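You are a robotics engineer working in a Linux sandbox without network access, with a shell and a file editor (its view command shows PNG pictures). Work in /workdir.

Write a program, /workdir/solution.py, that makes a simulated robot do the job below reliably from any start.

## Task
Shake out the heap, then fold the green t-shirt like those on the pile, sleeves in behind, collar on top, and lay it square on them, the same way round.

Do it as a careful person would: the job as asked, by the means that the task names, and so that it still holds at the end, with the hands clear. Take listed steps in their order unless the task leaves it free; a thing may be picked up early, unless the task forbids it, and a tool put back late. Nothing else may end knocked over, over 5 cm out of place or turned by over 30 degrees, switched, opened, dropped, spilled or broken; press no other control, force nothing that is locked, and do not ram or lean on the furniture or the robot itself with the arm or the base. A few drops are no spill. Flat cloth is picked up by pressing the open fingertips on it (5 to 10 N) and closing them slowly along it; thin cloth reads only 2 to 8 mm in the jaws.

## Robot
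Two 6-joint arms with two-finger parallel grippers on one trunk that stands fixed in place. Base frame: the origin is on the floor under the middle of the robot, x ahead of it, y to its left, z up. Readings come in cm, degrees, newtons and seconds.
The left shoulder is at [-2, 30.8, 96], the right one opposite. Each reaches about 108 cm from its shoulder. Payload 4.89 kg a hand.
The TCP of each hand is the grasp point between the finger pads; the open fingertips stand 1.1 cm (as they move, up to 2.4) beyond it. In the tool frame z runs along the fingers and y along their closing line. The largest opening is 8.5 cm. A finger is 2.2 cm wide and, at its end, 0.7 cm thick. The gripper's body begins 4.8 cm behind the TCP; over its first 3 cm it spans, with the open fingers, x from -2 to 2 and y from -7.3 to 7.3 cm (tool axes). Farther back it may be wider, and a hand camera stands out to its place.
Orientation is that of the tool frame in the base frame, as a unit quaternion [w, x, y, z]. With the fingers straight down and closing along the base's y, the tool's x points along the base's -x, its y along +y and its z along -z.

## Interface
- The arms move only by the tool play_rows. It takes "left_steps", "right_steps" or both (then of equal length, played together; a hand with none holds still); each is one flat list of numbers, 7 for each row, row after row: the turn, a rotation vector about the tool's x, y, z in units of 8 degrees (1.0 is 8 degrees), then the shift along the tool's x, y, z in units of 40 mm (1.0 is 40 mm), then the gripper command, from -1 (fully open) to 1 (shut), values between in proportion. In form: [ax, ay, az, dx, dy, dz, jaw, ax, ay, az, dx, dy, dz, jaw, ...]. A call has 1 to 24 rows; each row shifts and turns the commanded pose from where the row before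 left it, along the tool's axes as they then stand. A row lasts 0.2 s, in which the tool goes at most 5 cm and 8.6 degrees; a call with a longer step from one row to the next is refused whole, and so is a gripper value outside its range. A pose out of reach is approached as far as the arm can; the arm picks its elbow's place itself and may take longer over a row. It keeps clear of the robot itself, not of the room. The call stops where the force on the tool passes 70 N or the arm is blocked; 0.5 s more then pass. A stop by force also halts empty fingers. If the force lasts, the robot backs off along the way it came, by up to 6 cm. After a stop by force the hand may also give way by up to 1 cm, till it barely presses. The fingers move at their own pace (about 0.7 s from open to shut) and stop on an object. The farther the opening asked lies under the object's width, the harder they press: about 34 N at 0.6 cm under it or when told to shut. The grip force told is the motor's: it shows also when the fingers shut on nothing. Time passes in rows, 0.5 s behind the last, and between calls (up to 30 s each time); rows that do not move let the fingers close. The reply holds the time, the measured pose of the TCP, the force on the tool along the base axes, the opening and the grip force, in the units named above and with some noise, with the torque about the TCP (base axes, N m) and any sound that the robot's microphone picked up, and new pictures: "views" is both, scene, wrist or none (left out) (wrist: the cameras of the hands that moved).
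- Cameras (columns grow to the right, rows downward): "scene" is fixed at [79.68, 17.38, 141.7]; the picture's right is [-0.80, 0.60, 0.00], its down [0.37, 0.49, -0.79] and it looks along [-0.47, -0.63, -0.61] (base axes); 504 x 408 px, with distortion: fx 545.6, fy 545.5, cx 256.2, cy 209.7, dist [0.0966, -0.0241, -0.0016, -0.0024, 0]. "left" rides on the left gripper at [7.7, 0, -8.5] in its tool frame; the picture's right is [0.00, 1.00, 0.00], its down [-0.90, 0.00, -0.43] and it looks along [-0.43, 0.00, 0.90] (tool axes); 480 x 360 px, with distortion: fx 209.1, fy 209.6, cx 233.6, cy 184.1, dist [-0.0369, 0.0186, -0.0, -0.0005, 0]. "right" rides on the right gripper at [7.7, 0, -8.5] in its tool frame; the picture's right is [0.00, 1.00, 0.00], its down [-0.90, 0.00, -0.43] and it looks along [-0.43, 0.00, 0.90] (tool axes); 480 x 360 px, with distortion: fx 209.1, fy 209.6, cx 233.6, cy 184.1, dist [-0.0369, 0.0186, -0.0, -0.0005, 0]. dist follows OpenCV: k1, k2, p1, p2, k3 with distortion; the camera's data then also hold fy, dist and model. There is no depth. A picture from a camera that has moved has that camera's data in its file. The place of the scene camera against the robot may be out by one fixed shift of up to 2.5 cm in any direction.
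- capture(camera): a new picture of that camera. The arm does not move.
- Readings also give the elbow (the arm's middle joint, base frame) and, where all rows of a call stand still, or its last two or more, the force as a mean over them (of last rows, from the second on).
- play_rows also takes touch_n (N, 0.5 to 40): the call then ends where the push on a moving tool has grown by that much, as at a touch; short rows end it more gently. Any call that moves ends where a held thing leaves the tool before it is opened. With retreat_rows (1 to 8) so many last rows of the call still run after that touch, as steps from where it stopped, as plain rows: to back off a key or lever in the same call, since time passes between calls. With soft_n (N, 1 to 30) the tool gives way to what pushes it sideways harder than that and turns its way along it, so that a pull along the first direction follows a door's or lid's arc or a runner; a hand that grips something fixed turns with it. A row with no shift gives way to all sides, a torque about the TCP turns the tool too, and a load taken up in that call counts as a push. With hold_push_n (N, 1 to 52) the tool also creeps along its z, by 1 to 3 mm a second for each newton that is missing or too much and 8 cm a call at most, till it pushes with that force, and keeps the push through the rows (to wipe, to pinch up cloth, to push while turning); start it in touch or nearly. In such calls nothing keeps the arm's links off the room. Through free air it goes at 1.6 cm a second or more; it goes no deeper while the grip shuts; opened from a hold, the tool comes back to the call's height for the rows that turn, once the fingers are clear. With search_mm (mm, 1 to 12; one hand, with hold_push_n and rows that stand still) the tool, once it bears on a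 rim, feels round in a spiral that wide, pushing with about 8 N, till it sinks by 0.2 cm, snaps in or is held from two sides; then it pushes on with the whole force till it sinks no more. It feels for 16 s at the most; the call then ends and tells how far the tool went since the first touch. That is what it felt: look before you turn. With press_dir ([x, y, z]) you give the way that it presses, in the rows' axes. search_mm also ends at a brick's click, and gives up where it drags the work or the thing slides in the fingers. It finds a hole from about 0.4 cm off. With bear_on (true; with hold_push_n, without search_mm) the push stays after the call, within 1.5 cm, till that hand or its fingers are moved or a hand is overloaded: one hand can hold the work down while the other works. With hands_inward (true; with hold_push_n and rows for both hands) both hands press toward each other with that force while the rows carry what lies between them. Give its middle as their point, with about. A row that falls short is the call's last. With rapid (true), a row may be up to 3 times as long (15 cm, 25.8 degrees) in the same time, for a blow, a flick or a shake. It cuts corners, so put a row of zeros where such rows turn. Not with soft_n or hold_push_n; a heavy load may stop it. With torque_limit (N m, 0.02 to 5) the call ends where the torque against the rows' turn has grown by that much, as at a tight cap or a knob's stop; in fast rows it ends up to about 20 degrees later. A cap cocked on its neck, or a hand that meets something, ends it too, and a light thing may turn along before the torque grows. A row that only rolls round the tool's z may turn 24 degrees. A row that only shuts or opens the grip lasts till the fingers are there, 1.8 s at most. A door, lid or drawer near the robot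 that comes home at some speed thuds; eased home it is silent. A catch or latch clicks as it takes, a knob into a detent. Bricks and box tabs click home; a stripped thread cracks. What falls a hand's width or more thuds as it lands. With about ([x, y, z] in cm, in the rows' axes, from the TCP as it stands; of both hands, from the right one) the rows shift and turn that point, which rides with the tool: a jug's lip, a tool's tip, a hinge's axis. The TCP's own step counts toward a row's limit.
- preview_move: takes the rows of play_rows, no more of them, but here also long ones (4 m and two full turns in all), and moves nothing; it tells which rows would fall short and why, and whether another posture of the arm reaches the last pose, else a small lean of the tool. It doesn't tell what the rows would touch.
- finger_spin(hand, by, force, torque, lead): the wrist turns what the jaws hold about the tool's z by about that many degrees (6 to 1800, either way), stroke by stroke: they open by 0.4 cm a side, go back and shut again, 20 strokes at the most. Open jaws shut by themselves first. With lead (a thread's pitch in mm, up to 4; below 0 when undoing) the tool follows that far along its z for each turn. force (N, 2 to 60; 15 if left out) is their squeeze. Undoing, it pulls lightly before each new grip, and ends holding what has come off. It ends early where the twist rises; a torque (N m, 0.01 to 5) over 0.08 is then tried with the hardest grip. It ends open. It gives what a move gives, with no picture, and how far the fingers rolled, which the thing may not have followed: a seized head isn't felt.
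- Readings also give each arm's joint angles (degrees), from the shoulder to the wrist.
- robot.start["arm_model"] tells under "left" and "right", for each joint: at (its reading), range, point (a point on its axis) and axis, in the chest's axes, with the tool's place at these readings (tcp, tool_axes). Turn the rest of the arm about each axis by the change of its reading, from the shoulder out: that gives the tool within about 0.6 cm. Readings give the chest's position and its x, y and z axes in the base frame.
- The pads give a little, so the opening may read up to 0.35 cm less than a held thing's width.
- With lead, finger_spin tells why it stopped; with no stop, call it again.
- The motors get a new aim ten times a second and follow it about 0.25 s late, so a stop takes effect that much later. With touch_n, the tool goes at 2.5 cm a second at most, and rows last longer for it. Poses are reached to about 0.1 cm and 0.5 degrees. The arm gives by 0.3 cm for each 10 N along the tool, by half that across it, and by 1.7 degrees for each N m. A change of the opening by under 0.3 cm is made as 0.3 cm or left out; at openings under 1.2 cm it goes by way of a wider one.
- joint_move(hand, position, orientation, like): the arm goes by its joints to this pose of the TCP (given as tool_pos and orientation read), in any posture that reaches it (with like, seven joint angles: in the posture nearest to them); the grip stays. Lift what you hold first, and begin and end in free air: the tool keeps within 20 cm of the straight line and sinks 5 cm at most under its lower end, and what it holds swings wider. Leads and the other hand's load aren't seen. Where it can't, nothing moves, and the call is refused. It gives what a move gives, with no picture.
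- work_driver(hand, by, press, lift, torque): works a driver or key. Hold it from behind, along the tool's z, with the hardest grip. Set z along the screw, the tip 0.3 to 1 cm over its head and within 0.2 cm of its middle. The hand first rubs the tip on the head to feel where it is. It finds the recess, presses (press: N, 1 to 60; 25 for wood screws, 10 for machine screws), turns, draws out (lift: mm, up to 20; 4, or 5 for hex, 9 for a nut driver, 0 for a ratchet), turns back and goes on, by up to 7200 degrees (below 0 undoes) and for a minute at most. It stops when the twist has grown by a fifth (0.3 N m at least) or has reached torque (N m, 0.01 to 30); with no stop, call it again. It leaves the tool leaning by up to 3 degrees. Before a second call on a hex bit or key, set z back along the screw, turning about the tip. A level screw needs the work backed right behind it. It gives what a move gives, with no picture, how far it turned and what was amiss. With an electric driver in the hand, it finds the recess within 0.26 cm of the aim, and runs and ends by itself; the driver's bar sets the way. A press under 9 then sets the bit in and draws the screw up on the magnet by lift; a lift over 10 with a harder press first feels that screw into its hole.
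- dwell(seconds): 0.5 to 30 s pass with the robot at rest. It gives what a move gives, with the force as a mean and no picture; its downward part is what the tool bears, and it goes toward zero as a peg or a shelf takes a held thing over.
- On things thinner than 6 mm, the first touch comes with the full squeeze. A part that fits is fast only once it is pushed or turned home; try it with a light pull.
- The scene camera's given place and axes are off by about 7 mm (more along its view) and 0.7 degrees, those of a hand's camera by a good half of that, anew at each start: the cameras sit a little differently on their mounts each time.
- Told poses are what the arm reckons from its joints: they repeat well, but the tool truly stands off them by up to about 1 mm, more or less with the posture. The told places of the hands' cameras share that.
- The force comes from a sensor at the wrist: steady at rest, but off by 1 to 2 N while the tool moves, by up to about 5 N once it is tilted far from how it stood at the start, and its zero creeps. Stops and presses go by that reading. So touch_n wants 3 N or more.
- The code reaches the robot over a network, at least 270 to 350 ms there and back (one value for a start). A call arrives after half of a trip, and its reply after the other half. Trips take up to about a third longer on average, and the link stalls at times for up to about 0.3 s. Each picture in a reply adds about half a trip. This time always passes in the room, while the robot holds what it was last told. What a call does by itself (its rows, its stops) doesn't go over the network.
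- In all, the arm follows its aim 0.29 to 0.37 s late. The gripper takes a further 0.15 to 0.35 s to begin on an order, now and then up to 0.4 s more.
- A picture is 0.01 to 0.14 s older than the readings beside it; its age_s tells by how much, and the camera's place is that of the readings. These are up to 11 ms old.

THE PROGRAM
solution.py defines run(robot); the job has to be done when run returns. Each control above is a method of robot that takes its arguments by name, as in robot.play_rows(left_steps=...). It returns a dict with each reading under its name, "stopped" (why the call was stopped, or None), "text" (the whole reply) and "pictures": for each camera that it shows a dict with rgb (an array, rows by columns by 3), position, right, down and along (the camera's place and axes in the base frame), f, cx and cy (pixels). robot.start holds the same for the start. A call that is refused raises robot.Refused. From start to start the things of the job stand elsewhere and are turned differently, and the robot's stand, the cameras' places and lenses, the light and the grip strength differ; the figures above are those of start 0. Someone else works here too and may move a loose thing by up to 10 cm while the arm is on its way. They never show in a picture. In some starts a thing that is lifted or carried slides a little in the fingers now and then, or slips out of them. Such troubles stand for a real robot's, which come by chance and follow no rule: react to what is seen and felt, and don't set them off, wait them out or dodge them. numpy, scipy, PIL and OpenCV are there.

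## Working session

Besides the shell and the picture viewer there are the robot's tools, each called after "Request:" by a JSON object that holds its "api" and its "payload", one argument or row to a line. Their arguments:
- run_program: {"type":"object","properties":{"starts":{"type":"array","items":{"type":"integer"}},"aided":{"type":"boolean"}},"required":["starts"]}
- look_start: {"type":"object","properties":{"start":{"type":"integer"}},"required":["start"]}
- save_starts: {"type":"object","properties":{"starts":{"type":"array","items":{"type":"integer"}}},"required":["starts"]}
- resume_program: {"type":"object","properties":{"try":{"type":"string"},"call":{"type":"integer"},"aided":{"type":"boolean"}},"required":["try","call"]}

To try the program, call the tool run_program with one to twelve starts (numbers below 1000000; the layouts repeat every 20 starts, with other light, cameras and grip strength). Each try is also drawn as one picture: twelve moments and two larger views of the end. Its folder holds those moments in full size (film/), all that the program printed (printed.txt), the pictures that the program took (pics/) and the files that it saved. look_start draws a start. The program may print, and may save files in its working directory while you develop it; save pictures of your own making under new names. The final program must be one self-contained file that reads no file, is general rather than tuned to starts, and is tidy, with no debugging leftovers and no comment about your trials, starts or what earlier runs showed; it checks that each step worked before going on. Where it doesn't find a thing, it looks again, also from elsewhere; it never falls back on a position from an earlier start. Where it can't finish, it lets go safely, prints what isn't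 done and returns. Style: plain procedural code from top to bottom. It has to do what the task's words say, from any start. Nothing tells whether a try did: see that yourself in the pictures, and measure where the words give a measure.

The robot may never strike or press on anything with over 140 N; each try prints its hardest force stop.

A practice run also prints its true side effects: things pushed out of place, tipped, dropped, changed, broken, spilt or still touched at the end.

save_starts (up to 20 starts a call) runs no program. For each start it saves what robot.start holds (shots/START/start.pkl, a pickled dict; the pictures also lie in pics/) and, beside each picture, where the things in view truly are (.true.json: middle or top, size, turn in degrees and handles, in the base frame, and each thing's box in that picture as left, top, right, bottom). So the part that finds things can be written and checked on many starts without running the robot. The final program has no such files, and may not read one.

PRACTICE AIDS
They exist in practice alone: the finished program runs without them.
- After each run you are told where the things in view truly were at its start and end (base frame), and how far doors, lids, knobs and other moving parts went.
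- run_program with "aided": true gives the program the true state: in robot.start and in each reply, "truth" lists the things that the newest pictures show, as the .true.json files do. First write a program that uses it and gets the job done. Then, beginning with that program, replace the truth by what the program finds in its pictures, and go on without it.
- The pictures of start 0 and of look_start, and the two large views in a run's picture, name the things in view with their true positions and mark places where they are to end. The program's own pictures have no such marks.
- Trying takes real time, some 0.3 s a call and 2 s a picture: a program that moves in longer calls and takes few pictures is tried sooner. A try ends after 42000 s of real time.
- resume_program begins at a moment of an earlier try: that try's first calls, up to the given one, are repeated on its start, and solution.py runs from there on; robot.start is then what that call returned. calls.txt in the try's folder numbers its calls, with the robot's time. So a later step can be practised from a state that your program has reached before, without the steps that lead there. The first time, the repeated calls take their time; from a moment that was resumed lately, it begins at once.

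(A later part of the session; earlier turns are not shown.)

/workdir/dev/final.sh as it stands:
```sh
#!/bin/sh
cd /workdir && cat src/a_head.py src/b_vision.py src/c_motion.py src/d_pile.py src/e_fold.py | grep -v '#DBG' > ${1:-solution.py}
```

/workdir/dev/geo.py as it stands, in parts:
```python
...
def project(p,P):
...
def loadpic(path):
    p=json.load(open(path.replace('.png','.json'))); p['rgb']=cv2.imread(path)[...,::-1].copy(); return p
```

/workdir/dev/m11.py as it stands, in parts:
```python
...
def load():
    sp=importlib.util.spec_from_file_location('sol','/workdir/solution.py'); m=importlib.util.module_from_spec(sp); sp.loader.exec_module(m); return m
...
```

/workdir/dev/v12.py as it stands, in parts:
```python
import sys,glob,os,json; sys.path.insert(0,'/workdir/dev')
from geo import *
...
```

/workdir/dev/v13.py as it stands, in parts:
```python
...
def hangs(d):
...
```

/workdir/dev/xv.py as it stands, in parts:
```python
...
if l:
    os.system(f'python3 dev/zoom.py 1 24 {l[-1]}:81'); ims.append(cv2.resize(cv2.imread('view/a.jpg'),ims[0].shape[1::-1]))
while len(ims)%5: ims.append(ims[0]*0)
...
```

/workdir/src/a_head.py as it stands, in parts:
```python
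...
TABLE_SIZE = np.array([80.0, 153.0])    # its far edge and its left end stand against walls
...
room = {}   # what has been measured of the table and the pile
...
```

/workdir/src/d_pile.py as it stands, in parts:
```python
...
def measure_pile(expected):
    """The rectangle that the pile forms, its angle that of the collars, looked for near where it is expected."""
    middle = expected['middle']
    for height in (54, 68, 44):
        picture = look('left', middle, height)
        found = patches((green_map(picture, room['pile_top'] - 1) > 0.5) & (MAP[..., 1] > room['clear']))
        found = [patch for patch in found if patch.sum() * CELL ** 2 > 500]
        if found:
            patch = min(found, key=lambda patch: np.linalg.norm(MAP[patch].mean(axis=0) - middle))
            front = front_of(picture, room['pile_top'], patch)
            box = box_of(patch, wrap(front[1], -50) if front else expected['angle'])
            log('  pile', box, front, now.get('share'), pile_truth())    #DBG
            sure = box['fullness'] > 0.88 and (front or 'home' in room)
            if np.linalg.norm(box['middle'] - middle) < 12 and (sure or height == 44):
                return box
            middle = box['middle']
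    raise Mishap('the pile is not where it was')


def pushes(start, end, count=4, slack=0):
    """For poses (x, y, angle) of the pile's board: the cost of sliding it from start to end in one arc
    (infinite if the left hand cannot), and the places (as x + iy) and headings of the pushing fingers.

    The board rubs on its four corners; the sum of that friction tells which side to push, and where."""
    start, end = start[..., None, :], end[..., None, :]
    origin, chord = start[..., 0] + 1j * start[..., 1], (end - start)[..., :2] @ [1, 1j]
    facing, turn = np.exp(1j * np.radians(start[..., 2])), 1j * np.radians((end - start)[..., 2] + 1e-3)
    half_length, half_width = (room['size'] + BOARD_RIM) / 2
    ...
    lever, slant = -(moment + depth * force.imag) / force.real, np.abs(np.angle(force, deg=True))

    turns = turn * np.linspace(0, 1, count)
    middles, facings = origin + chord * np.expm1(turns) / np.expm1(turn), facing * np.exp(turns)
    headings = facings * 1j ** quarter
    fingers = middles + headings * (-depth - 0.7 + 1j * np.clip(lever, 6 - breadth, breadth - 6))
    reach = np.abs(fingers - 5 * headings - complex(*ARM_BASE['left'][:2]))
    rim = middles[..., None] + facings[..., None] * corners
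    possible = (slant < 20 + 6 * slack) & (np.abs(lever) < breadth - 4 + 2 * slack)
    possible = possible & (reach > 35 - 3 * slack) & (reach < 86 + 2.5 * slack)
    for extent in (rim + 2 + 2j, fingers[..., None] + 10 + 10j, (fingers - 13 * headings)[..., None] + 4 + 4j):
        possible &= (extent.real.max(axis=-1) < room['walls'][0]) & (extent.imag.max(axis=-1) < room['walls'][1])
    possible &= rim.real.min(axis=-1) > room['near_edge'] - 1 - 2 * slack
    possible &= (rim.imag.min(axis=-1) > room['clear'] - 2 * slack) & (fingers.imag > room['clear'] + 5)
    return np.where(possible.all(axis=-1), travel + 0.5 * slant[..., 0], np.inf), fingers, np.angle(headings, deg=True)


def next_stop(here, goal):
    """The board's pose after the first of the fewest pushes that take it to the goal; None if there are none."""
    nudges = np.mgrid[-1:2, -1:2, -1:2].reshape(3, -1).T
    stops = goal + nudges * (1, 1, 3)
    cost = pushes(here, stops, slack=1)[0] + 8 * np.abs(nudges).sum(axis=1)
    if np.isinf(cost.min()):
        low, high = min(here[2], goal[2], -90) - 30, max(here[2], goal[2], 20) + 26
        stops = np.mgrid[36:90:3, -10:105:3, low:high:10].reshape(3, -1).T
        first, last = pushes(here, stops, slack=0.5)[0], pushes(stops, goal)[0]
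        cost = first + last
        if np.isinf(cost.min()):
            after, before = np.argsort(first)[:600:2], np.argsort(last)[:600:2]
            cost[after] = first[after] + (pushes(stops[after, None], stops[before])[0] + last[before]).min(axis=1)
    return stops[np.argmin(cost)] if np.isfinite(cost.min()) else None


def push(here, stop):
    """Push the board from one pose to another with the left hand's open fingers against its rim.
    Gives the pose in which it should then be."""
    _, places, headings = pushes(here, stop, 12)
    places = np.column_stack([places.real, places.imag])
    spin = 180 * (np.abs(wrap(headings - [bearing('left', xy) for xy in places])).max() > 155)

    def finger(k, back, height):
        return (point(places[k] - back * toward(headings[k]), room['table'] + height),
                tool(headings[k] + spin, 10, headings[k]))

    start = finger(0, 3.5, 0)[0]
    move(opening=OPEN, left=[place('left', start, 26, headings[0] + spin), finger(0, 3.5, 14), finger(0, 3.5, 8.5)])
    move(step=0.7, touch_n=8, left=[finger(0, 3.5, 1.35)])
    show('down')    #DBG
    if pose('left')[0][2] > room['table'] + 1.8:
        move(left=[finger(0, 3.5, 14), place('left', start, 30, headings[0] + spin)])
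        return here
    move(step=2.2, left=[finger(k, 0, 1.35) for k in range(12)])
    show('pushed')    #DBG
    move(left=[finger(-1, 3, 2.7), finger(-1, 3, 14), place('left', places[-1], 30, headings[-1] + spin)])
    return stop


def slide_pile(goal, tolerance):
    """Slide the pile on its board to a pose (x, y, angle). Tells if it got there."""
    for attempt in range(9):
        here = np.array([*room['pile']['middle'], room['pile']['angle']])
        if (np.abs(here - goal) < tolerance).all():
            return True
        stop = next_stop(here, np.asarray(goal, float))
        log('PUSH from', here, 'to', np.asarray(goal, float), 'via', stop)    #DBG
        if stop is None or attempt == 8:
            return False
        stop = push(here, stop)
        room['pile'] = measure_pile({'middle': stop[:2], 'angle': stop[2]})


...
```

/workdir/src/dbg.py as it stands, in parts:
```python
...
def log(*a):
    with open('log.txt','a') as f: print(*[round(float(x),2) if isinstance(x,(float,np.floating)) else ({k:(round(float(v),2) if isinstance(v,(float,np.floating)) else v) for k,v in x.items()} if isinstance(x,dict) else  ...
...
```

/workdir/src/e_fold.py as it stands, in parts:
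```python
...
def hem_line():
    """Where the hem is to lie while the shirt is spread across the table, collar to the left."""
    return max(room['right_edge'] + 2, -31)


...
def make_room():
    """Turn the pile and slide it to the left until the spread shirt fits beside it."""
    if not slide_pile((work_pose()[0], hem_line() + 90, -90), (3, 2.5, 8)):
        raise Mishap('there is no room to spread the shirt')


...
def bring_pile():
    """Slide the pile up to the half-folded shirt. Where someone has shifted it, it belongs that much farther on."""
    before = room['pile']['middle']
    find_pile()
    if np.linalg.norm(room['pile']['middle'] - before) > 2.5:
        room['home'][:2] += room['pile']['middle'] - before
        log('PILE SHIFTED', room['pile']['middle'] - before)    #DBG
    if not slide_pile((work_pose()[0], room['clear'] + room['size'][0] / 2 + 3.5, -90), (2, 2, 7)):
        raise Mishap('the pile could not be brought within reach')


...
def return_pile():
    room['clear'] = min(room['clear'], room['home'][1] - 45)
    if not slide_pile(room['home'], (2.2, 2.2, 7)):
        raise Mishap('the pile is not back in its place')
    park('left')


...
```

```bash
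cd /workdir; cat > dev/v14.py <<'EOF'
import sys; sys.path.insert(0,'/workdir/dev')
from geo import *; from v13 import hangs
rows=[]
for a in sys.argv[1:]:
    s,k=a.split(':'); import glob; t=hangs(glob.glob(f'runs/02[135]_start{s}')[0])[int(k)]; row=[]
    for f in t['files']:
        p=loadpic(f); im=p['rgb'][...,::-1].copy()
        for P,c in [(t['tip'],(0,0,255))]+[(o,(255,0,0)) for o in t['own']]:
            cv2.circle(im,tuple(int(v) for v in project(p,P)[0]),5,c,1)
        cv2.putText(im,a,(3,14),0,.5,(0,255,255),1); row.append(im)
    rows.append(np.hstack(row))
cv2.imwrite('view/a.jpg',np.vstack(rows),[1,85])
EOF
python3 dev/v14.py 773:0 773:1 838:2 870:6 885:2
```

```text
(no output)
```

View /workdir/view/a.jpg

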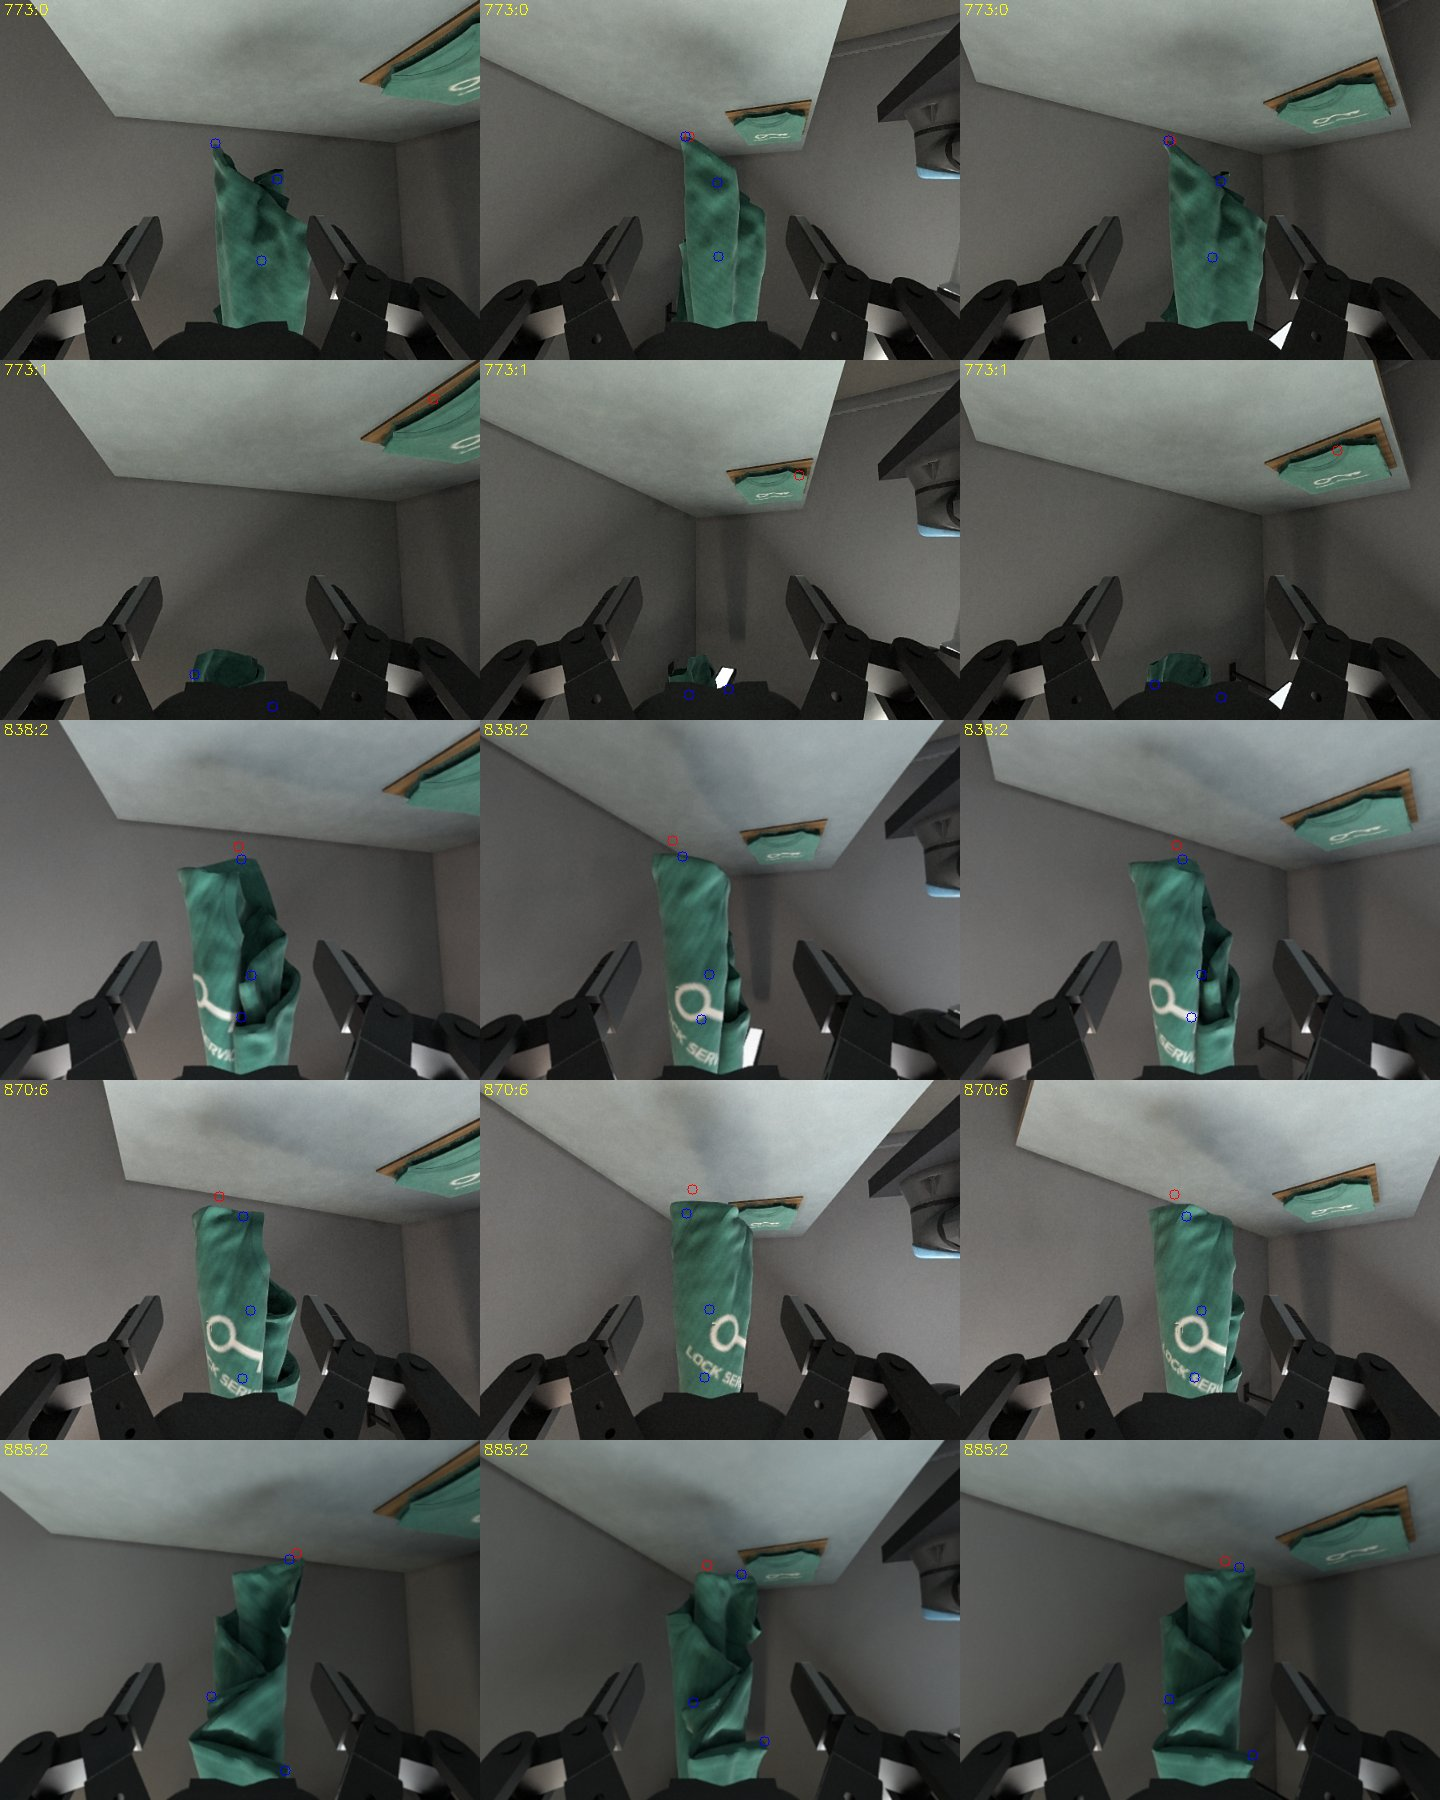

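```bash
cd /workdir; cat > dev/p1.py <<'EOF'
import glob,re,numpy as np
np.set_printoptions(precision=2,suppress=True,linewidth=200)
E=[]
for d in glob.glob('runs/02[0135]_*'):
    try: L=open(d+'/log.txt').read().split('\n')
    except: continue
    for i,l in enumerate(L):
        if l.startswith('PUSH') and 'None' not in l:
            h,g,v=[np.array(x.split(),float) for x in re.findall(r'\[(.*?)\]',l)]
            n=[x for x in L[i+1:i+6] if x.startswith('  pile')]
            if not n: continue
            m=np.array(re.search(r"'middle': array\(\[(.*?)\]",n[0]).group(1).split(','),float); a=float(re.search(r"'angle': ([-0-9.]+)",n[0]).group(1))
            E.append([*(v-h),*(np.r_[m,a]-v)])
E=np.array(E); print(len(E),E[:,3:].mean(0),E[:,3:].std(0)); print(np.percentile(np.abs(E[:,3:]),[50,90,99,100],axis=0))
print(E[np.argsort(-np.abs(E[:,3:]/(1,1,3)).max(1))[:10]])
np.save('dev/pusherr.npy',E)
EOF
python3 dev/p1.py; grep -h "^HALF" runs/02[135]_*/log.txt | grep -oE "clear [-0-9.]+" | wc -l; for d in runs/02[135]_*; do s=${d##*start}; echo -n "L$((s%20)):$(grep -m1 ^HALF $d/log.txt | grep -oE "clear [-0-9.]+" | cut -d' ' -f2)/$(grep -c ^PUSH $d/log.txt) "; done
```

```text
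289 [-0.14  0.21  0.84] [0.99 2.54 5.02]
[[ 0.51  0.76  1.36]
 [ 1.52  1.8   2.99]
 [ 3.99 16.66 33.71]
 [ 4.27 17.14 49.34]]
[[ -4.12  20.46   4.66   4.24 -17.14 -33.71]
 [ -4.1   20.43   4.66   4.23 -17.12 -33.74]
 [ -4.18  20.42   4.42   4.27 -17.06 -33.82]
 [  2.51 -37.26  60.44   0.03 -16.61 -49.34]
 [ -4.85  11.98  20.48   2.25 -12.08  -0.29]
 [ -1.63  15.79  31.36   2.17 -11.05   6.26]
 [  8.26 -25.    39.34   3.41 -10.23 -11.04]
 [-14.85 -18.41  38.85   3.96  -8.62 -21.81]
 [ -3.16 -38.    29.44   2.2    0.36  11.6 ]
 [ -6.06  29.1   58.71  -3.05  -1.     3.72]]
37
L0:17.5/6 L1:18.0/6 L8:29.0/5 L12:18.5/6 L13:18.25/6 L14:18.5/6 L19:24.5/6 L4:18.25/7 L7:23.25/5 L15:22.75/6 L11:32.75/5 L2:17.5/6 L4:18.0/7 L0:18.25/6 L3:36.75/7 L13:18.5/8 L9:18.5/8 L16:21.75/8 L18:/5 L6:/5 L10:27.0/6 L5:17.75/10 L11:32.5/3 L2:17.5/6 L4:17.5/8 L0:17.5/6 L3:/11 L13:18.25/8 L9:18.25/8 L16:22.25/7 L18:/5 L6:22.75/6 L10:/4 L5:18.5/8 L11:33.75/5 L2:18.5/5 
```

```bash
cd /workdir; sed -i "s/            E.append(\[\*(v-h),\*(np.r_\[m,a\]-v)\])/            E.append([*(v-h),*(np.r_[m,a]-v)])\n            if np.abs((np.r_[m,a]-v)\/(1,1,3)).max()>2.7: print(d[5:],L[i+1][:14],'from',h,'goal',g,'via',v,'got',m,a,'truth',n[0].split(') (')[-1][-40:])/" dev/p1.py; python3 dev/p1.py | head -30
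```

```text
023_start516 down t 803.5 | from [ 54.74  78.   -89.34] goal [ 64.12  61.01 -18.18] via [ 63.  53. -50.] got [66.41 42.77] -61.04 truth [63.8, 53.8, 77.8], -49.0)
023_start516 down t 830.2 | from [ 67.85  44.02 -70.48] goal [ 64.12  61.01 -18.18] via [ 63.  56. -50.] got [65.25 43.92] -50.29 truth [62.0, 57.4, 77.8], -45.0)
023_start516 down t 870.8 | from [ 67.63  46.21 -71.36] goal [ 64.12  61.01 -18.18] via [ 66.  62. -40.] got [68.17 50.95] -33.74 truth [60.7, 60.6, 77.8], -38.0)
023_start570 down t 510.8 | from [ 52.18  47.61 -87.81] goal [ 53.43  64.66 -16.52] via [ 54.  74. -30.] got [51.07 73.78] -28.98 truth [52.7, 74.3, 77.8], -30.0)
025_start789 down t 942.1 | from [ 52.62  39.67 -88.49] goal [45.6  56.46 11.39] via [ 45.  74. -10.] got [42.24 74.77] -9.55 truth [43.6, 74.6, 77.8], -10.0)
020_start3005 down t 358.4 | from [ 52.75  62.76 -36.18] goal [49.59 24.76 -6.74] via [49.59 24.76 -6.74] got [51.79 25.12] 4.86 truth [52.2, 24.7, 77.8], 1.0)
020_start5010 down t 354.3 | from [ 59.39  36.   -76.03] goal [ 53.33  65.1  -17.32] via [ 53.33  65.1  -17.32] got [50.28 64.1 ] -13.6 truth [51.8, 64.0, 77.8], -16.0)
023_start489 down t 867.7 | from [ 43.92  93.33 -49.11] goal [46.43 56.07 11.33] via [46.43 56.07 11.33] got [46.46 39.46] -38.01 truth [42.6, 52.3, 77.8], -8.0)
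023_start585 down t 816.4 | from [ 62.85  35.41 -58.85] goal [49.06 24.36 -6.66] via [ 48.  17. -20.] got [51.96  8.38] -41.81 truth [48.1, 16.4, 77.8], -19.0)
023_start585 down t 842.3 | from [ 53.24   3.94 -11.08] goal [49.06 24.36 -6.66] via [49.06 24.36 -6.66] got [53.33  7.3 ] -40.48 truth [48.1, 16.4, 77.8], -19.0)
023_start585 down t 862.1 | from [ 53.18   3.9  -11.32] goal [49.06 24.36 -6.66] via [49.06 24.36 -6.66] got [53.3   7.22] -40.37 truth [48.1, 16.4, 77.8], -19.0)
023_start585 down t 881.9 | from [ 53.16   3.93 -11.32] goal [49.06 24.36 -6.66] via [49.06 24.36 -6.66] got [53.29  7.24] -40.4 truth [48.1, 16.4, 77.8], -19.0)
289 [-0.14  0.21  0.84] [0.99 2.54 5.02]
[[ 0.51  0.76  1.36]
 [ 1.52  1.8   2.99]
 [ 3.99 16.66 33.71]
 [ 4.27 17.14 49.34]]
[[ -4.12  20.46   4.66   4.24 -17.14 -33.71]
 [ -4.1   20.43   4.66   4.23 -17.12 -33.74]
 [ -4.18  20.42   4.42   4.27 -17.06 -33.82]
 [  2.51 -37.26  60.44   0.03 -16.61 -49.34]
 [ -4.85  11.98  20.48   2.25 -12.08  -0.29]
 [ -1.63  15.79  31.36   2.17 -11.05   6.26]
 [  8.26 -25.    39.34   3.41 -10.23 -11.04]
 [-14.85 -18.41  38.85   3.96  -8.62 -21.81]
 [ -3.16 -38.    29.44   2.2    0.36  11.6 ]
 [ -6.06  29.1   58.71  -3.05  -1.     3.72]]
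```

```bash
cd /workdir; cat > dev/p2.py <<'EOF'
import sys,os,numpy as np,collections,time
src=open('/workdir/dev/final.sh').read()
exec(''.join(l for f in ('a_head','b_vision','c_motion','d_pile','e_fold') for l in open(f'/workdir/src/{f}.py') if '#DBG' not in l))
LAYS={0:(50.5,28.8,12,-50,23,-37.7),1:(63.9,58.4,15,-20,33.2,-8.1),2:(62.9,55.9,-13,-20.1,33,-9.2),3:(49.7,80,13,0,23.3,19.2),4:(56.2,52.7,-4,-25,28.2,-4),5:(49.9,24.9,-7,-50.2,23.2,-36.8),6:(58.7,66.9,-10,-15,28,3),7:(51.3,64.1,-1,-15.2,23,6.7),8:(55.5,65.9,-6,-10,28.4,9.3),9:(47.1,56,11,-25,18,-4.8),10:(54.4,64.9,-18,-10,23,11),11:(45.7,70.2,-8,-5.2,18.2,13.3),12:(59.1,38.8,17,-35,28.2,-19.6),13:(67.8,44.6,14,-35.1,38.2,-20.5),14:(46.9,49.2,-1,-25,18.1,-4.2),15:(57.9,67.2,20,-15.1,28.1,7.2),16:(65.3,61.5,-19,-15.1,38,-1),18:(50.4,46.6,10,-30,23.1,-12.3),19:(44.2,64.1,5,-14.8,18.2,-.6)}
E=np.load('/workdir/dev/pusherr.npy')[:,3:]; E=E[np.abs(E/(1,1,3)).max(1)<4]
np.set_printoptions(precision=1,suppress=True)
N=int(sys.argv[1]); SHIFT=float(os.environ.get('SHIFT',0)); GAIN=float(os.environ.get('GAIN',1.3))
for k in map(int,sys.argv[2:]):
    v=LAYS[k]; fails=collections.Counter(); cnt=[]; over=0; t0=time.time()
    for n in range(N):
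        rng=np.random.default_rng(1000*k+n); a=rng.uniform(0,7)
        P=np.array(v[:3])+rng.normal(size=3)*(.7,.6,.5)+SHIFT*np.array([np.cos(a),np.sin(a),0]); P[0]=max(P[0],v[4]+17)
        room.clear(); room.update(table=74,right_edge=v[3]+rng.normal()*.45,near_edge=v[4]+rng.normal()*.45,clear=v[5]+18+rng.normal()*.7,size=np.array([34.4,27.3])+rng.normal(size=2)*.3,home=P.copy(),loaded=False)
        room['walls']=TABLE_SIZE+(room['near_edge'],room['right_edge']); room['pile']={'middle':P[:2],'angle':P[2]}; trace=[P]
        def push(here,stop):
            global over
            q=stop+E[rng.integers(len(E))]*GAIN; trace.append(q)
            over=max(over,v[4]-(q[0]-19*abs(np.cos(np.radians(q[2])))-15.5*abs(np.sin(np.radians(q[2]))))); return q
        measure_pile=lambda e:e; park=lambda h:0
        try:
            ph='room'; make_room()
            room['clear']=max(hem_line()+33,15)+3+rng.normal()*.5
            ph='bring'; bring_pile(); room['clear']=room['right_edge']
            ph='return'; return_pile(); cnt.append(len(trace)-1)
        except Mishap:
            fails[ph]+=1
            if fails[ph]<3: print('   ',k,ph,*trace[-4:],len(trace))
    print(k,dict(fails),'pushes %.1f max %d'%(np.mean(cnt),max(cnt)) if cnt else '','overhang %.1f'%over,'%.1fs'%((time.time()-t0)/N),flush=True)
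EOF
export OMP_NUM_THREADS=1 OPENBLAS_NUM_THREADS=1; (python3 dev/p2.py 40 0 1 2 3 4 5 6 7 8 > /tmp/a.txt &  python3 dev/p2.py 40 9 10 11 12 13 14 15 16 18 19 > /tmp/b.txt; wait); cat /tmp/a.txt /tmp/b.txt
```

```text
    0 bring [ 66.2  43.6 -48.7] [ 52.   58.6 -88.3] [ 50.6  40.9 -88.4] [ 48.6  38.7 -86. ] 6
    0 bring [50.2 14.3 -8.9] [ 65.1  35.7 -43.8] [ 52.3  59.7 -88.3] [ 49.3  38.  -87. ] 5
0 {'bring': 5} pushes 6.5 max 9 overhang 0.0 0.3s
    1 room [63.8 57.7 15.6] [65.9 43.3 -7.9] [ 72.5  59.3 -28.3] [ 48.   81.3 -77.1] 4
    1 bring [ 65.6  54.9 -49.1] [ 53.2  73.3 -87.4] [ 50.9  41.4 -88.5] [ 49.   40.3 -89.1] 6
1 {'room': 1, 'bring': 1} pushes 5.7 max 8 overhang 4.5 0.2s
    2 return [ 58.5  35.6 -57.4] [ 52.3  72.8 -88.4] [ 51.6  40.  -88.2] [ 48.3  35.2 -78.9] 5
    2 return [ 51.6  74.  -88.7] [ 52.5  40.  -88.9] [ 59.9  22.7 -79. ] [ 54.3  46.6 -27. ] 7
    2 bring [ 63.1  55.5 -13.2] [ 60.4  36.6 -57.8] [ 52.9  70.8 -87.9] [ 52.4  37.  -86.2] 4
    2 bring [ 64.   56.6 -13.5] [ 60.4  38.2 -48.5] [ 52.1  73.2 -88.1] [ 49.2  39.7 -87. ] 4
2 {'return': 5, 'bring': 2} pushes 6.4 max 8 overhang 3.6 0.3s
    3 bring [ 69.5  78.5 -27.9] [ 43.6  94.7 -88.7] [ 43.8  92.5 -88.5] [ 44.4  56.1 -86.2] 6
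    3 return [ 43.8  95.  -89.1] [ 43.1  92.9 -88.3] [ 44.7  58.1 -87.5] [ 44.   81.7 -25.2] 7
    3 bring [51.6 69.8  3.5] [ 69.2  75.2 -28.9] [ 42.1  92.9 -88.3] [ 46.9  59.3 -74.9] 5
    3 room [48.6 80.5 12.5] [48.5 68.7 -7.9] [ 63.5  61.3 -25.2] [ 36.2  92.6 -87. ] 4
3 {'bring': 6, 'return': 1, 'room': 1} pushes 7.2 max 11 overhang 3.6 0.5s
    4 return [ 63.8  45.2 -47.5] [ 50.1  68.1 -87.2] [ 52.4  40.  -88.2] [ 50.4  63.  -49.4] 6
    4 bring [ 60.4  68.9 -18.3] [ 54.8  49.  -68. ] [ 52.4  66.5 -88.7] [ 50.   39.6 -88.1] 5
    4 bring [ 56.9  46.4 -19. ] [ 69.4  42.1 -38.2] [ 51.2  68.4 -88.8] [ 49.2  39.  -86. ] 5
4 {'return': 1, 'bring': 2} pushes 7.2 max 10 overhang 2.2 0.5s
    5 bring [48.3 24.5 -7.2] [ 67.3  42.7 -48.7] [ 52.4  60.  -88.1] [ 49.6  39.1 -86. ] 4
    5 bring [ 66.9  54.3 -47.9] [ 57.1  46.3 -69.6] [ 51.8  59.4 -88.8] [ 49.5  37.8 -89.2] 5
5 {'bring': 4} pushes 5.7 max 10 overhang 0.6 0.2s
    6 bring [58.5 66.9 -9.4] [ 77.6  61.5 -38.6] [ 52.8  78.6 -88.5] [ 49.3  43.  -87. ] 4
    6 bring [ 63.6  49.1 -46.3] [ 48.4  79.2 -89.4] [ 52.1  80.  -89. ] [ 49.3  45.4 -88.9] 7
6 {'bring': 2} pushes 7.0 max 10 overhang 3.5 0.4s
    7 bring [ 69.9  62.7 -28. ] [ 44.6  79.4 -78.7] [ 52.9  77.8 -88. ] [ 50.   43.2 -87.8] 5
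    7 bring [51.  63.7 -0.9] [ 74.9  56.9 -34.4] [ 52.8  78.1 -87.8] [ 48.4  45.  -89.4] 4
7 {'bring': 6} pushes 6.0 max 9 overhang 0.0 0.2s
    8 bring [54.9 65.  -5.9] [ 75.5  59.6 -28.1] [ 50.   85.3 -89. ] [ 47.8  50.2 -89.4] 4
    8 return [ 75.7  63.  -27.9] [ 51.8  83.4 -87.8] [ 50.4  48.3 -86.8] [ 48.9  71.8 -47. ] 5
    8 bring [ 73.7  60.9 -28.3] [ 47.6  83.  -86.4] [ 50.5  82.8 -90.8] [ 47.4  48.6 -88.7] 5
8 {'bring': 4, 'return': 1} pushes 5.8 max 9 overhang 3.8 0.2s
    9 bring [ 41.3  96.9 -28.3] [ 62.2  68.3 -78.9] [ 49.8  68.1 -86.1] [ 49.3  37.9 -87. ] 5
    9 bring [ 41.9  94.7 -29. ] [ 62.4  70.7 -78.9] [ 51.5  68.7 -88.8] [ 48.   37.9 -85.2] 5
    9 room [46.6 55.7 11.5] [42.5 69.5  1.1] [ 74.9  53.5 -24.9] 3
9 {'bring': 2, 'room': 1} pushes 6.7 max 12 overhang 1.9 0.3s
    10 bring [ 53.9  65.7 -17.2] [ 68.8  59.8 -38.1] [ 52.1  83.  -87.4] [ 48.7  48.5 -88.9] 4
10 {'bring': 1} pushes 5.4 max 7 overhang 0.0 0.1s
    11 bring [46.3 69.7 -7.3] [ 66.1  60.9 -39.1] [ 45.4  87.3 -88.3] [ 43.   52.6 -87.8] 4
    11 bring [45.5 69.7 -7.7] [ 67.2  62.1 -37.2] [ 44.9  86.7 -89. ] [ 48.1  53.2 -74.9] 4
11 {'bring': 3} pushes 5.4 max 7 overhang 0.0 0.1s
    12 bring [62.3 28.3 -8.8] [ 71.7  45.7 -38.6] [ 51.8  60.4 -88.4] [ 49.3  39.2 -88.9] 5
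    12 bring [ 68.3  37.7 -38.9] [ 52.5  60.5 -84.9] [ 50.9  40.5 -88.5] [ 48.3  38.5 -88.9] 6
12 {'bring': 5} pushes 6.6 max 8 overhang 2.7 0.3s
    13 bring [ 62.4  21.  -19.4] [ 65.3  37.3 -48.8] [ 53.3  60.7 -85.7] [ 53.   39.1 -87.8] 5
    13 bring [ 64.7  23.6 -29. ] [ 71.7  33.3 -48.1] [ 54.4  61.1 -88.7] [ 52.4  39.6 -88.9] 5
13 {'bring': 5} pushes 6.8 max 9 overhang 3.3 0.4s
    14 room [46.4 49.  -0.7] [48.4 65.9 -8.6] [ 73.5  52.9 -37.8] 3
    14 room [46.3 49.   0. ] [47.9 64.1 -9.1] [ 72.8  55.  -38. ] 3
    14 bring [ 44.6  87.4 -59.1] [ 49.9  67.1 -90.9] [ 49.9  38.4 -89.3] [ 48.9  37.9 -90. ] 7
    14 bring [42.1 62.6 -8.3] [ 65.5  52.4 -49.1] [ 49.   68.6 -87.1] [ 48.2  38.8 -88.7] 5
14 {'room': 5, 'bring': 3} pushes 6.8 max 10 overhang 1.4 0.4s
    15 bring [69.5 45.  -7.8] [ 71.6  64.4 -38.7] [ 49.9  78.5 -87. ] [ 49.3  43.9 -87. ] 5
    15 bring [ 48.9  77.4 -85.2] [ 51.   76.5 -86.8] [ 50.7  45.6 -87.9] [ 49.   43.6 -88.1] 7
    15 room [58.7 67.2 20.7] [ 49.6  93.7 -38.8] 2
    15 room [59.3 66.5 20.3] 1
    15 return [ 72.8  60.2 -37.5] [ 50.1  77.3 -88.3] [ 51.8  45.3 -88.6] [ 44.2  19.7 -68.7] 6
15 {'bring': 6, 'room': 4, 'return': 1} pushes 6.4 max 8 overhang 5.3 0.3s
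    16 return [ 65.4  57.  -49.4] [ 56.7  77.9 -88.3] [ 54.7  44.4 -88.2] [ 57.5  88.5 -69.2] 6
    16 return [ 63.1  45.1 -58.1] [ 55.3  78.3 -88.1] [ 55.4  42.9 -89.7] [ 57.8  90.1 -56.1] 5
    16 bring [ 77.8  56.7 -38.1] [ 51.9  77.4 -85.2] [ 55.6  78.4 -87.9] [ 52.7  43.1 -89.4] 5
    16 bring [ 62.8  43.4 -58.2] [ 56.2  74.4 -86.2] [ 53.6  78.1 -89.4] [ 52.8  45.3 -85.2] 5
16 {'return': 2, 'bring': 2} pushes 6.7 max 9 overhang 3.7 0.3s
    18 bring [ 55.7  27.9 -28.3] [ 63.   39.  -48.6] [ 52.6  60.5 -88.6] [ 54.9  39.  -74.9] 5
    18 room [50.6 45.9 10. ] [ 59.2  74.8 -30.8] [ 42.8  84.1 -56.1] 3
    18 bring [ 54.7  27.2 -16.7] [ 65.3  44.6 -47.7] [ 51.1  61.6 -85.1] [ 49.5  38.2 -89.2] 5
18 {'bring': 2, 'room': 1} pushes 6.5 max 8 overhang 3.8 0.3s
    19 room [44.5 63.7  5.5] [ 39.5  94.5 -29.2] 2
    19 room [43.8 64.8  4.8] [41.4 76.2  0.5] [ 73.3  62.4 -39.2] 3
    19 bring [ 62.8  45.9 -48.7] [ 51.6  78.3 -91.7] [ 49.8  44.6 -86.1] [ 49.1  43.5 -88.5] 6
    19 bring [42.5 72.5  1.1] [ 71.2  63.3 -43.3] [ 50.3  78.5 -86.3] [ 48.9  44.6 -85.2] 5
19 {'room': 3, 'bring': 2} pushes 7.2 max 15 overhang 2.9 0.4s
```

```bash
cd /workdir; python3 - <<'EOF'
p='src/d_pile.py'; s=open(p).read()
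def rep(a,b):
    global s
    assert s.count(a)==1,(a,s.count(a)); s=s.replace(a,b)
rep("""    possible = (slant < 20 + 6 * slack) & (np.abs(lever) < breadth - 4 + 2 * slack)
    possible = possible & (reach > 35 - 3 * slack) & (reach < 86 + 2.5 * slack)
    for extent in (rim + 2 + 2j, fingers[..., None] + 10 + 10j, (fingers - 13 * headings)[..., None] + 4 + 4j):
        possible &= (extent.real.max(axis=-1) < room['walls'][0]) & (extent.imag.max(axis=-1) < room['walls'][1])
    possible &= rim.real.min(axis=-1) > room['near_edge'] - 1 - 2 * slack
    possible &= (rim.imag.min(axis=-1) > room['clear'] - 2 * slack) & (fingers.imag > room['clear'] + 5)
""","""    walls = room['walls'] - max(2 - 2 * slack, -0.5)
    possible = (slant < 20 + 6 * slack) & (np.abs(lever) < breadth - 4 + 2 * slack)
    possible = possible & (reach > max(35 - 3 * slack, 31)) & (reach < min(86 + 2.5 * slack, 90))
    for extent in (rim + 1 + 1j, fingers[..., None] + 9 + 9j, (fingers - 13 * headings)[..., None] + 3 + 3j):
        possible &= (extent.real.max(axis=-1) < walls[0]) & (extent.imag.max(axis=-1) < walls[1])
    possible &= rim.real.min(axis=-1) > room['near_edge'] - 1 - 3.5 * slack
    possible &= (rim.imag.min(axis=-1) > room['clear'] - 2 * slack) & (fingers.imag > room['clear'] + 5)
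""")
a=s.index('def next_stop'); b=s.index('def push(here')
s=s[:a]+'''def next_stop(here, goal):
    """The board's pose after the first of the fewest pushes that take it to the goal; None if there are none.
    Later pushes are planned with more margin than the first, as the board never stops just where it should."""
    nudges = np.mgrid[-1:2, -1:2, -1:2].reshape(3, -1).T
    low, high = min(here[2], goal[2], -90) - 30, max(here[2], goal[2], 20) + 26
    for slack in (0, 0.5, 1, 1.5):
        stops = goal + nudges * (1, 1, 3)
        cost = pushes(here, stops, slack + 1)[0] + 8 * np.abs(nudges).sum(axis=1)
        if np.isinf(cost.min()):
            stops = np.mgrid[36:90:3, -10:105:3, low:high:10].reshape(3, -1).T
            first, last = pushes(here, stops, slack + 0.7)[0], pushes(stops, goal, slack)[0]
            cost = first + last
        if np.isinf(cost.min()):
            after, before = (np.flatnonzero(np.isfinite(leg)) for leg in (first, last))
            after, before = after[::len(after) // 400 + 1], before[::len(before) // 400 + 1]
            rest = pushes(stops[after, None], stops[before], slack)[0] + last[before]
            cost[after] = first[after] + rest.min(axis=1, initial=np.inf)
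        if np.isfinite(cost.min()):
            return stops[np.argmin(cost)]
    return None


'''+s[b:]
rep("def pushes(start, end, count=4, slack=0):","def pushes(start, end, slack, count=4):")
rep("pushes(here, stop, 12)","pushes(here, stop, 0, 12)")
open(p,'w').write(s)
p='src/e_fold.py'; s=open(p).read()
rep("-90), (2, 2, 7)):","-90), (4, 2.5, 10)):")
open(p,'w').write(s)
EOF
export OMP_NUM_THREADS=1 OPENBLAS_NUM_THREADS=1; (python3 dev/p2.py 40 0 1 2 3 4 5 6 7 8 > /tmp/a.txt &  python3 dev/p2.py 40 9 10 11 12 13 14 15 16 18 19 > /tmp/b.txt; wait); cat /tmp/a.txt /tmp/b.txt
```

```text
0 {} pushes 6.2 max 7 overhang 0.5 0.3s
1 {} pushes 5.6 max 8 overhang 2.7 0.1s
2 {} pushes 6.3 max 8 overhang 3.3 0.3s
    3 bring [ 66.5  63.5 -27.9] [ 43.6  94.7 -88.7] [ 43.8  92.5 -88.5] [ 44.4  56.1 -86.2] 6
3 {'bring': 1} pushes 7.1 max 9 overhang 3.6 0.4s
4 {} pushes 6.8 max 8 overhang 3.9 0.4s
5 {} pushes 5.5 max 11 overhang 0.0 0.1s
6 {} pushes 6.8 max 9 overhang 2.4 0.4s
7 {} pushes 5.7 max 9 overhang 0.0 0.1s
8 {} pushes 5.8 max 10 overhang 2.7 0.2s
9 {} pushes 6.6 max 12 overhang 2.9 0.3s
10 {} pushes 5.4 max 7 overhang 0.0 0.1s
11 {} pushes 5.3 max 9 overhang 0.5 0.1s
12 {} pushes 6.5 max 9 overhang 6.2 0.3s
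13 {} pushes 7.0 max 10 overhang 2.8 0.3s
14 {} pushes 6.5 max 9 overhang 1.4 0.3s
15 {} pushes 6.5 max 8 overhang 5.3 0.2s
16 {} pushes 6.5 max 9 overhang 3.7 0.3s
18 {} pushes 6.6 max 9 overhang 1.2 0.3s
19 {} pushes 6.5 max 9 overhang 1.1 0.3s
```

```bash
cd /workdir; python3 - <<'EOF'
p='src/d_pile.py'; s=open(p).read()
def rep(a,b):
    global s
    assert s.count(a)==1,(a,s.count(a)); s=s.replace(a,b)
rep("""    \"\"\"Slide the pile on its board to a pose (x, y, angle). Tells if it got there.\"\"\"""",
    """    \"\"\"Slide the pile on its board to a pose (x, y, angle). Tells if it got there, or near enough.\"\"\"""")
rep("""        if stop is None or attempt == 8:
            return False
""","""        if stop is None or attempt == 8:
            return (np.abs(here - goal) / tolerance < 1.7).all()
""")
rep("""            sure = box['fullness'] > 0.88 and (front or 'home' in room)
            if np.linalg.norm(box['middle'] - middle) < 12 and (sure or height == 44):
""","""            sure = box['fullness'] > 0.88 and (front or 'home' in room)
            likely = height == 44 and np.abs(box['size'] - room.get('size', box['size'])).max() < 7
            if np.linalg.norm(box['middle'] - middle) < 12 and (sure or likely):
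""")
open(p,'w').write(s)
p='src/e_fold.py'; s=open(p).read()
rep("-90), (4, 2.5, 10)):","-90), (2.8, 2.2, 8)):")
open(p,'w').write(s)
EOF
export OMP_NUM_THREADS=1 OPENBLAS_NUM_THREADS=1; (python3 dev/p2.py 100 0 1 2 3 4 5 6 7 8 > /tmp/a.txt &  python3 dev/p2.py 100 9 10 11 12 13 14 15 16 18 19 > /tmp/b.txt; wait); cat /tmp/a.txt /tmp/b.txt
```

```text
0 {} pushes 6.5 max 13 overhang 4.3 0.3s
1 {} pushes 5.7 max 10 overhang 3.7 0.2s
2 {} pushes 6.3 max 9 overhang 3.3 0.3s
3 {} pushes 7.3 max 10 overhang 3.6 0.4s
    4 bring [ 72.1  53.7 -38.1] [ 52.5  68.5 -88.9] [ 48.4  39.7 -89.4] [ 41.9  40.6 -99.2] 6
4 {'bring': 1} pushes 7.1 max 13 overhang 4.7 0.4s
5 {} pushes 5.7 max 14 overhang 4.4 0.1s
6 {} pushes 6.9 max 11 overhang 4.9 0.4s
7 {} pushes 5.8 max 10 overhang 4.0 0.1s
8 {} pushes 5.8 max 10 overhang 7.3 0.2s
9 {} pushes 6.8 max 12 overhang 3.8 0.3s
10 {} pushes 5.5 max 11 overhang 2.2 0.1s
11 {} pushes 5.4 max 9 overhang 4.0 0.1s
    12 bring [ 51.4  59.6 -88.2] [ 51.4  41.2 -89.2] [ 48.4  39.8 -89.4] [ 42.4  38.3 -96.2] 8
12 {'bring': 1} pushes 6.5 max 10 overhang 6.2 0.3s
13 {} pushes 6.9 max 12 overhang 3.8 0.3s
14 {} pushes 6.6 max 10 overhang 3.1 0.3s
15 {} pushes 6.8 max 12 overhang 6.3 0.3s
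16 {} pushes 6.5 max 9 overhang 4.7 0.4s
18 {} pushes 6.6 max 10 overhang 1.8 0.3s
19 {} pushes 6.7 max 15 overhang 1.9 0.3s
```

```bash
cd /workdir; export OMP_NUM_THREADS=1 OPENBLAS_NUM_THREADS=1 SHIFT=9; (python3 dev/p2.py 40 0 1 2 3 4 5 6 7 8 > /tmp/a.txt &  python3 dev/p2.py 40 9 10 11 12 13 14 15 16 18 19 > /tmp/b.txt; wait); cat /tmp/a.txt /tmp/b.txt
```

```text
0 {} pushes 6.3 max 13 overhang 4.5 0.3s
1 {} pushes 5.7 max 8 overhang 2.7 0.2s
2 {} pushes 5.7 max 8 overhang 3.6 0.2s
3 {} pushes 6.4 max 11 overhang 7.9 0.3s
4 {} pushes 6.5 max 10 overhang 4.9 0.3s
5 {} pushes 5.9 max 11 overhang 5.0 0.2s
6 {} pushes 5.9 max 10 overhang 3.0 0.2s
7 {} pushes 6.7 max 10 overhang 4.0 0.2s
8 {} pushes 6.3 max 10 overhang 7.3 0.2s
9 {} pushes 6.7 max 12 overhang 2.9 0.3s
10 {} pushes 5.6 max 9 overhang 2.8 0.1s
11 {} pushes 5.7 max 9 overhang 3.2 0.2s
    12 bring [ 51.4  59.6 -88.2] [ 51.4  41.2 -89.2] [ 48.4  39.8 -89.4] [ 42.4  38.3 -96.2] 8
12 {'bring': 1} pushes 6.4 max 8 overhang 3.3 0.3s
13 {} pushes 6.9 max 12 overhang 5.1 0.3s
14 {} pushes 6.4 max 9 overhang 3.7 0.3s
15 {} pushes 7.0 max 12 overhang 6.5 0.3s
16 {} pushes 5.8 max 8 overhang 6.6 0.2s
18 {} pushes 6.7 max 9 overhang 5.5 0.3s
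19 {} pushes 6.8 max 15 overhang 6.3 0.3s
```

```bash
cd /workdir; python3 - <<'EOF'
p='src/d_pile.py'; s=open(p).read()
def rep(a,b):
    global s
    assert s.count(a)==1,(a,s.count(a)); s=s.replace(a,b)
rep("""        if (np.abs(here - goal) < tolerance).all():
            return True
""","""        miss = (np.abs(here - goal) / tolerance).max()
        if miss < 1:
            return True
""")
rep("""        if stop is None or attempt == 8:
            return (np.abs(here - goal) / tolerance < 1.7).all()
""","""        if stop is None or attempt == 8:
            return miss < 1.7
        if miss < 1.6 and np.abs(stop - goal).max() > 3.5:    # not worth a detour
            return True
""")
open(p,'w').write(s)
p='src/e_fold.py'; s=open(p).read()
rep("slide_pile(room['home'], (2.2, 2.2, 7))","slide_pile(room['home'], (1.9, 1.9, 7))")
open(p,'w').write(s)
EOF
sed -n '/^def slide_pile/,/^def find_pile/p' src/d_pile.py
export OMP_NUM_THREADS=1 OPENBLAS_NUM_THREADS=1; (python3 dev/p2.py 100 0 1 2 3 4 5 6 7 8 > /tmp/a.txt &  python3 dev/p2.py 100 9 10 11 12 13 14 15 16 18 19 > /tmp/b.txt; wait); cat /tmp/a.txt /tmp/b.txt
```

```text
def slide_pile(goal, tolerance):
    """Slide the pile on its board to a pose (x, y, angle). Tells if it got there, or near enough."""
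    for attempt in range(9):
        here = np.array([*room['pile']['middle'], room['pile']['angle']])
        miss = (np.abs(here - goal) / tolerance).max()
        if miss < 1:
            return True
        stop = next_stop(here, np.asarray(goal, float))
        log('PUSH from', here, 'to', np.asarray(goal, float), 'via', stop)    #DBG
        if stop is None or attempt == 8:
            return miss < 1.7
        if miss < 1.6 and np.abs(stop - goal).max() > 3.5:    # not worth a detour
            return True
        stop = push(here, stop)
        room['pile'] = measure_pile({'middle': stop[:2], 'angle': stop[2]})


def find_pile():
0 {} pushes 6.4 max 9 overhang 1.4 0.3s
1 {} pushes 5.9 max 9 overhang 3.7 0.2s
2 {} pushes 6.5 max 9 overhang 3.3 0.3s
3 {} pushes 7.6 max 12 overhang 3.6 0.4s
4 {} pushes 7.1 max 10 overhang 3.9 0.4s
5 {} pushes 5.4 max 8 overhang 0.0 0.1s
6 {} pushes 6.9 max 10 overhang 3.5 0.4s
7 {} pushes 5.9 max 11 overhang 0.0 0.1s
8 {} pushes 5.8 max 10 overhang 2.7 0.2s
9 {} pushes 6.6 max 12 overhang 3.8 0.3s
10 {} pushes 5.6 max 11 overhang 0.0 0.1s
11 {} pushes 5.5 max 9 overhang 0.5 0.1s
12 {} pushes 6.8 max 11 overhang 6.2 0.3s
13 {} pushes 6.9 max 11 overhang 3.1 0.3s
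14 {} pushes 6.6 max 10 overhang 3.1 0.3s
15 {} pushes 6.9 max 10 overhang 5.3 0.3s
16 {} pushes 6.7 max 9 overhang 4.7 0.3s
18 {} pushes 6.6 max 10 overhang 1.8 0.3s
19 {} pushes 6.6 max 11 overhang 1.9 0.3s
```

```bash
cd /workdir; python3 dev/v14.py 789:2 789:3 922:1 922:4 773:7
```

```text
(no output)
```

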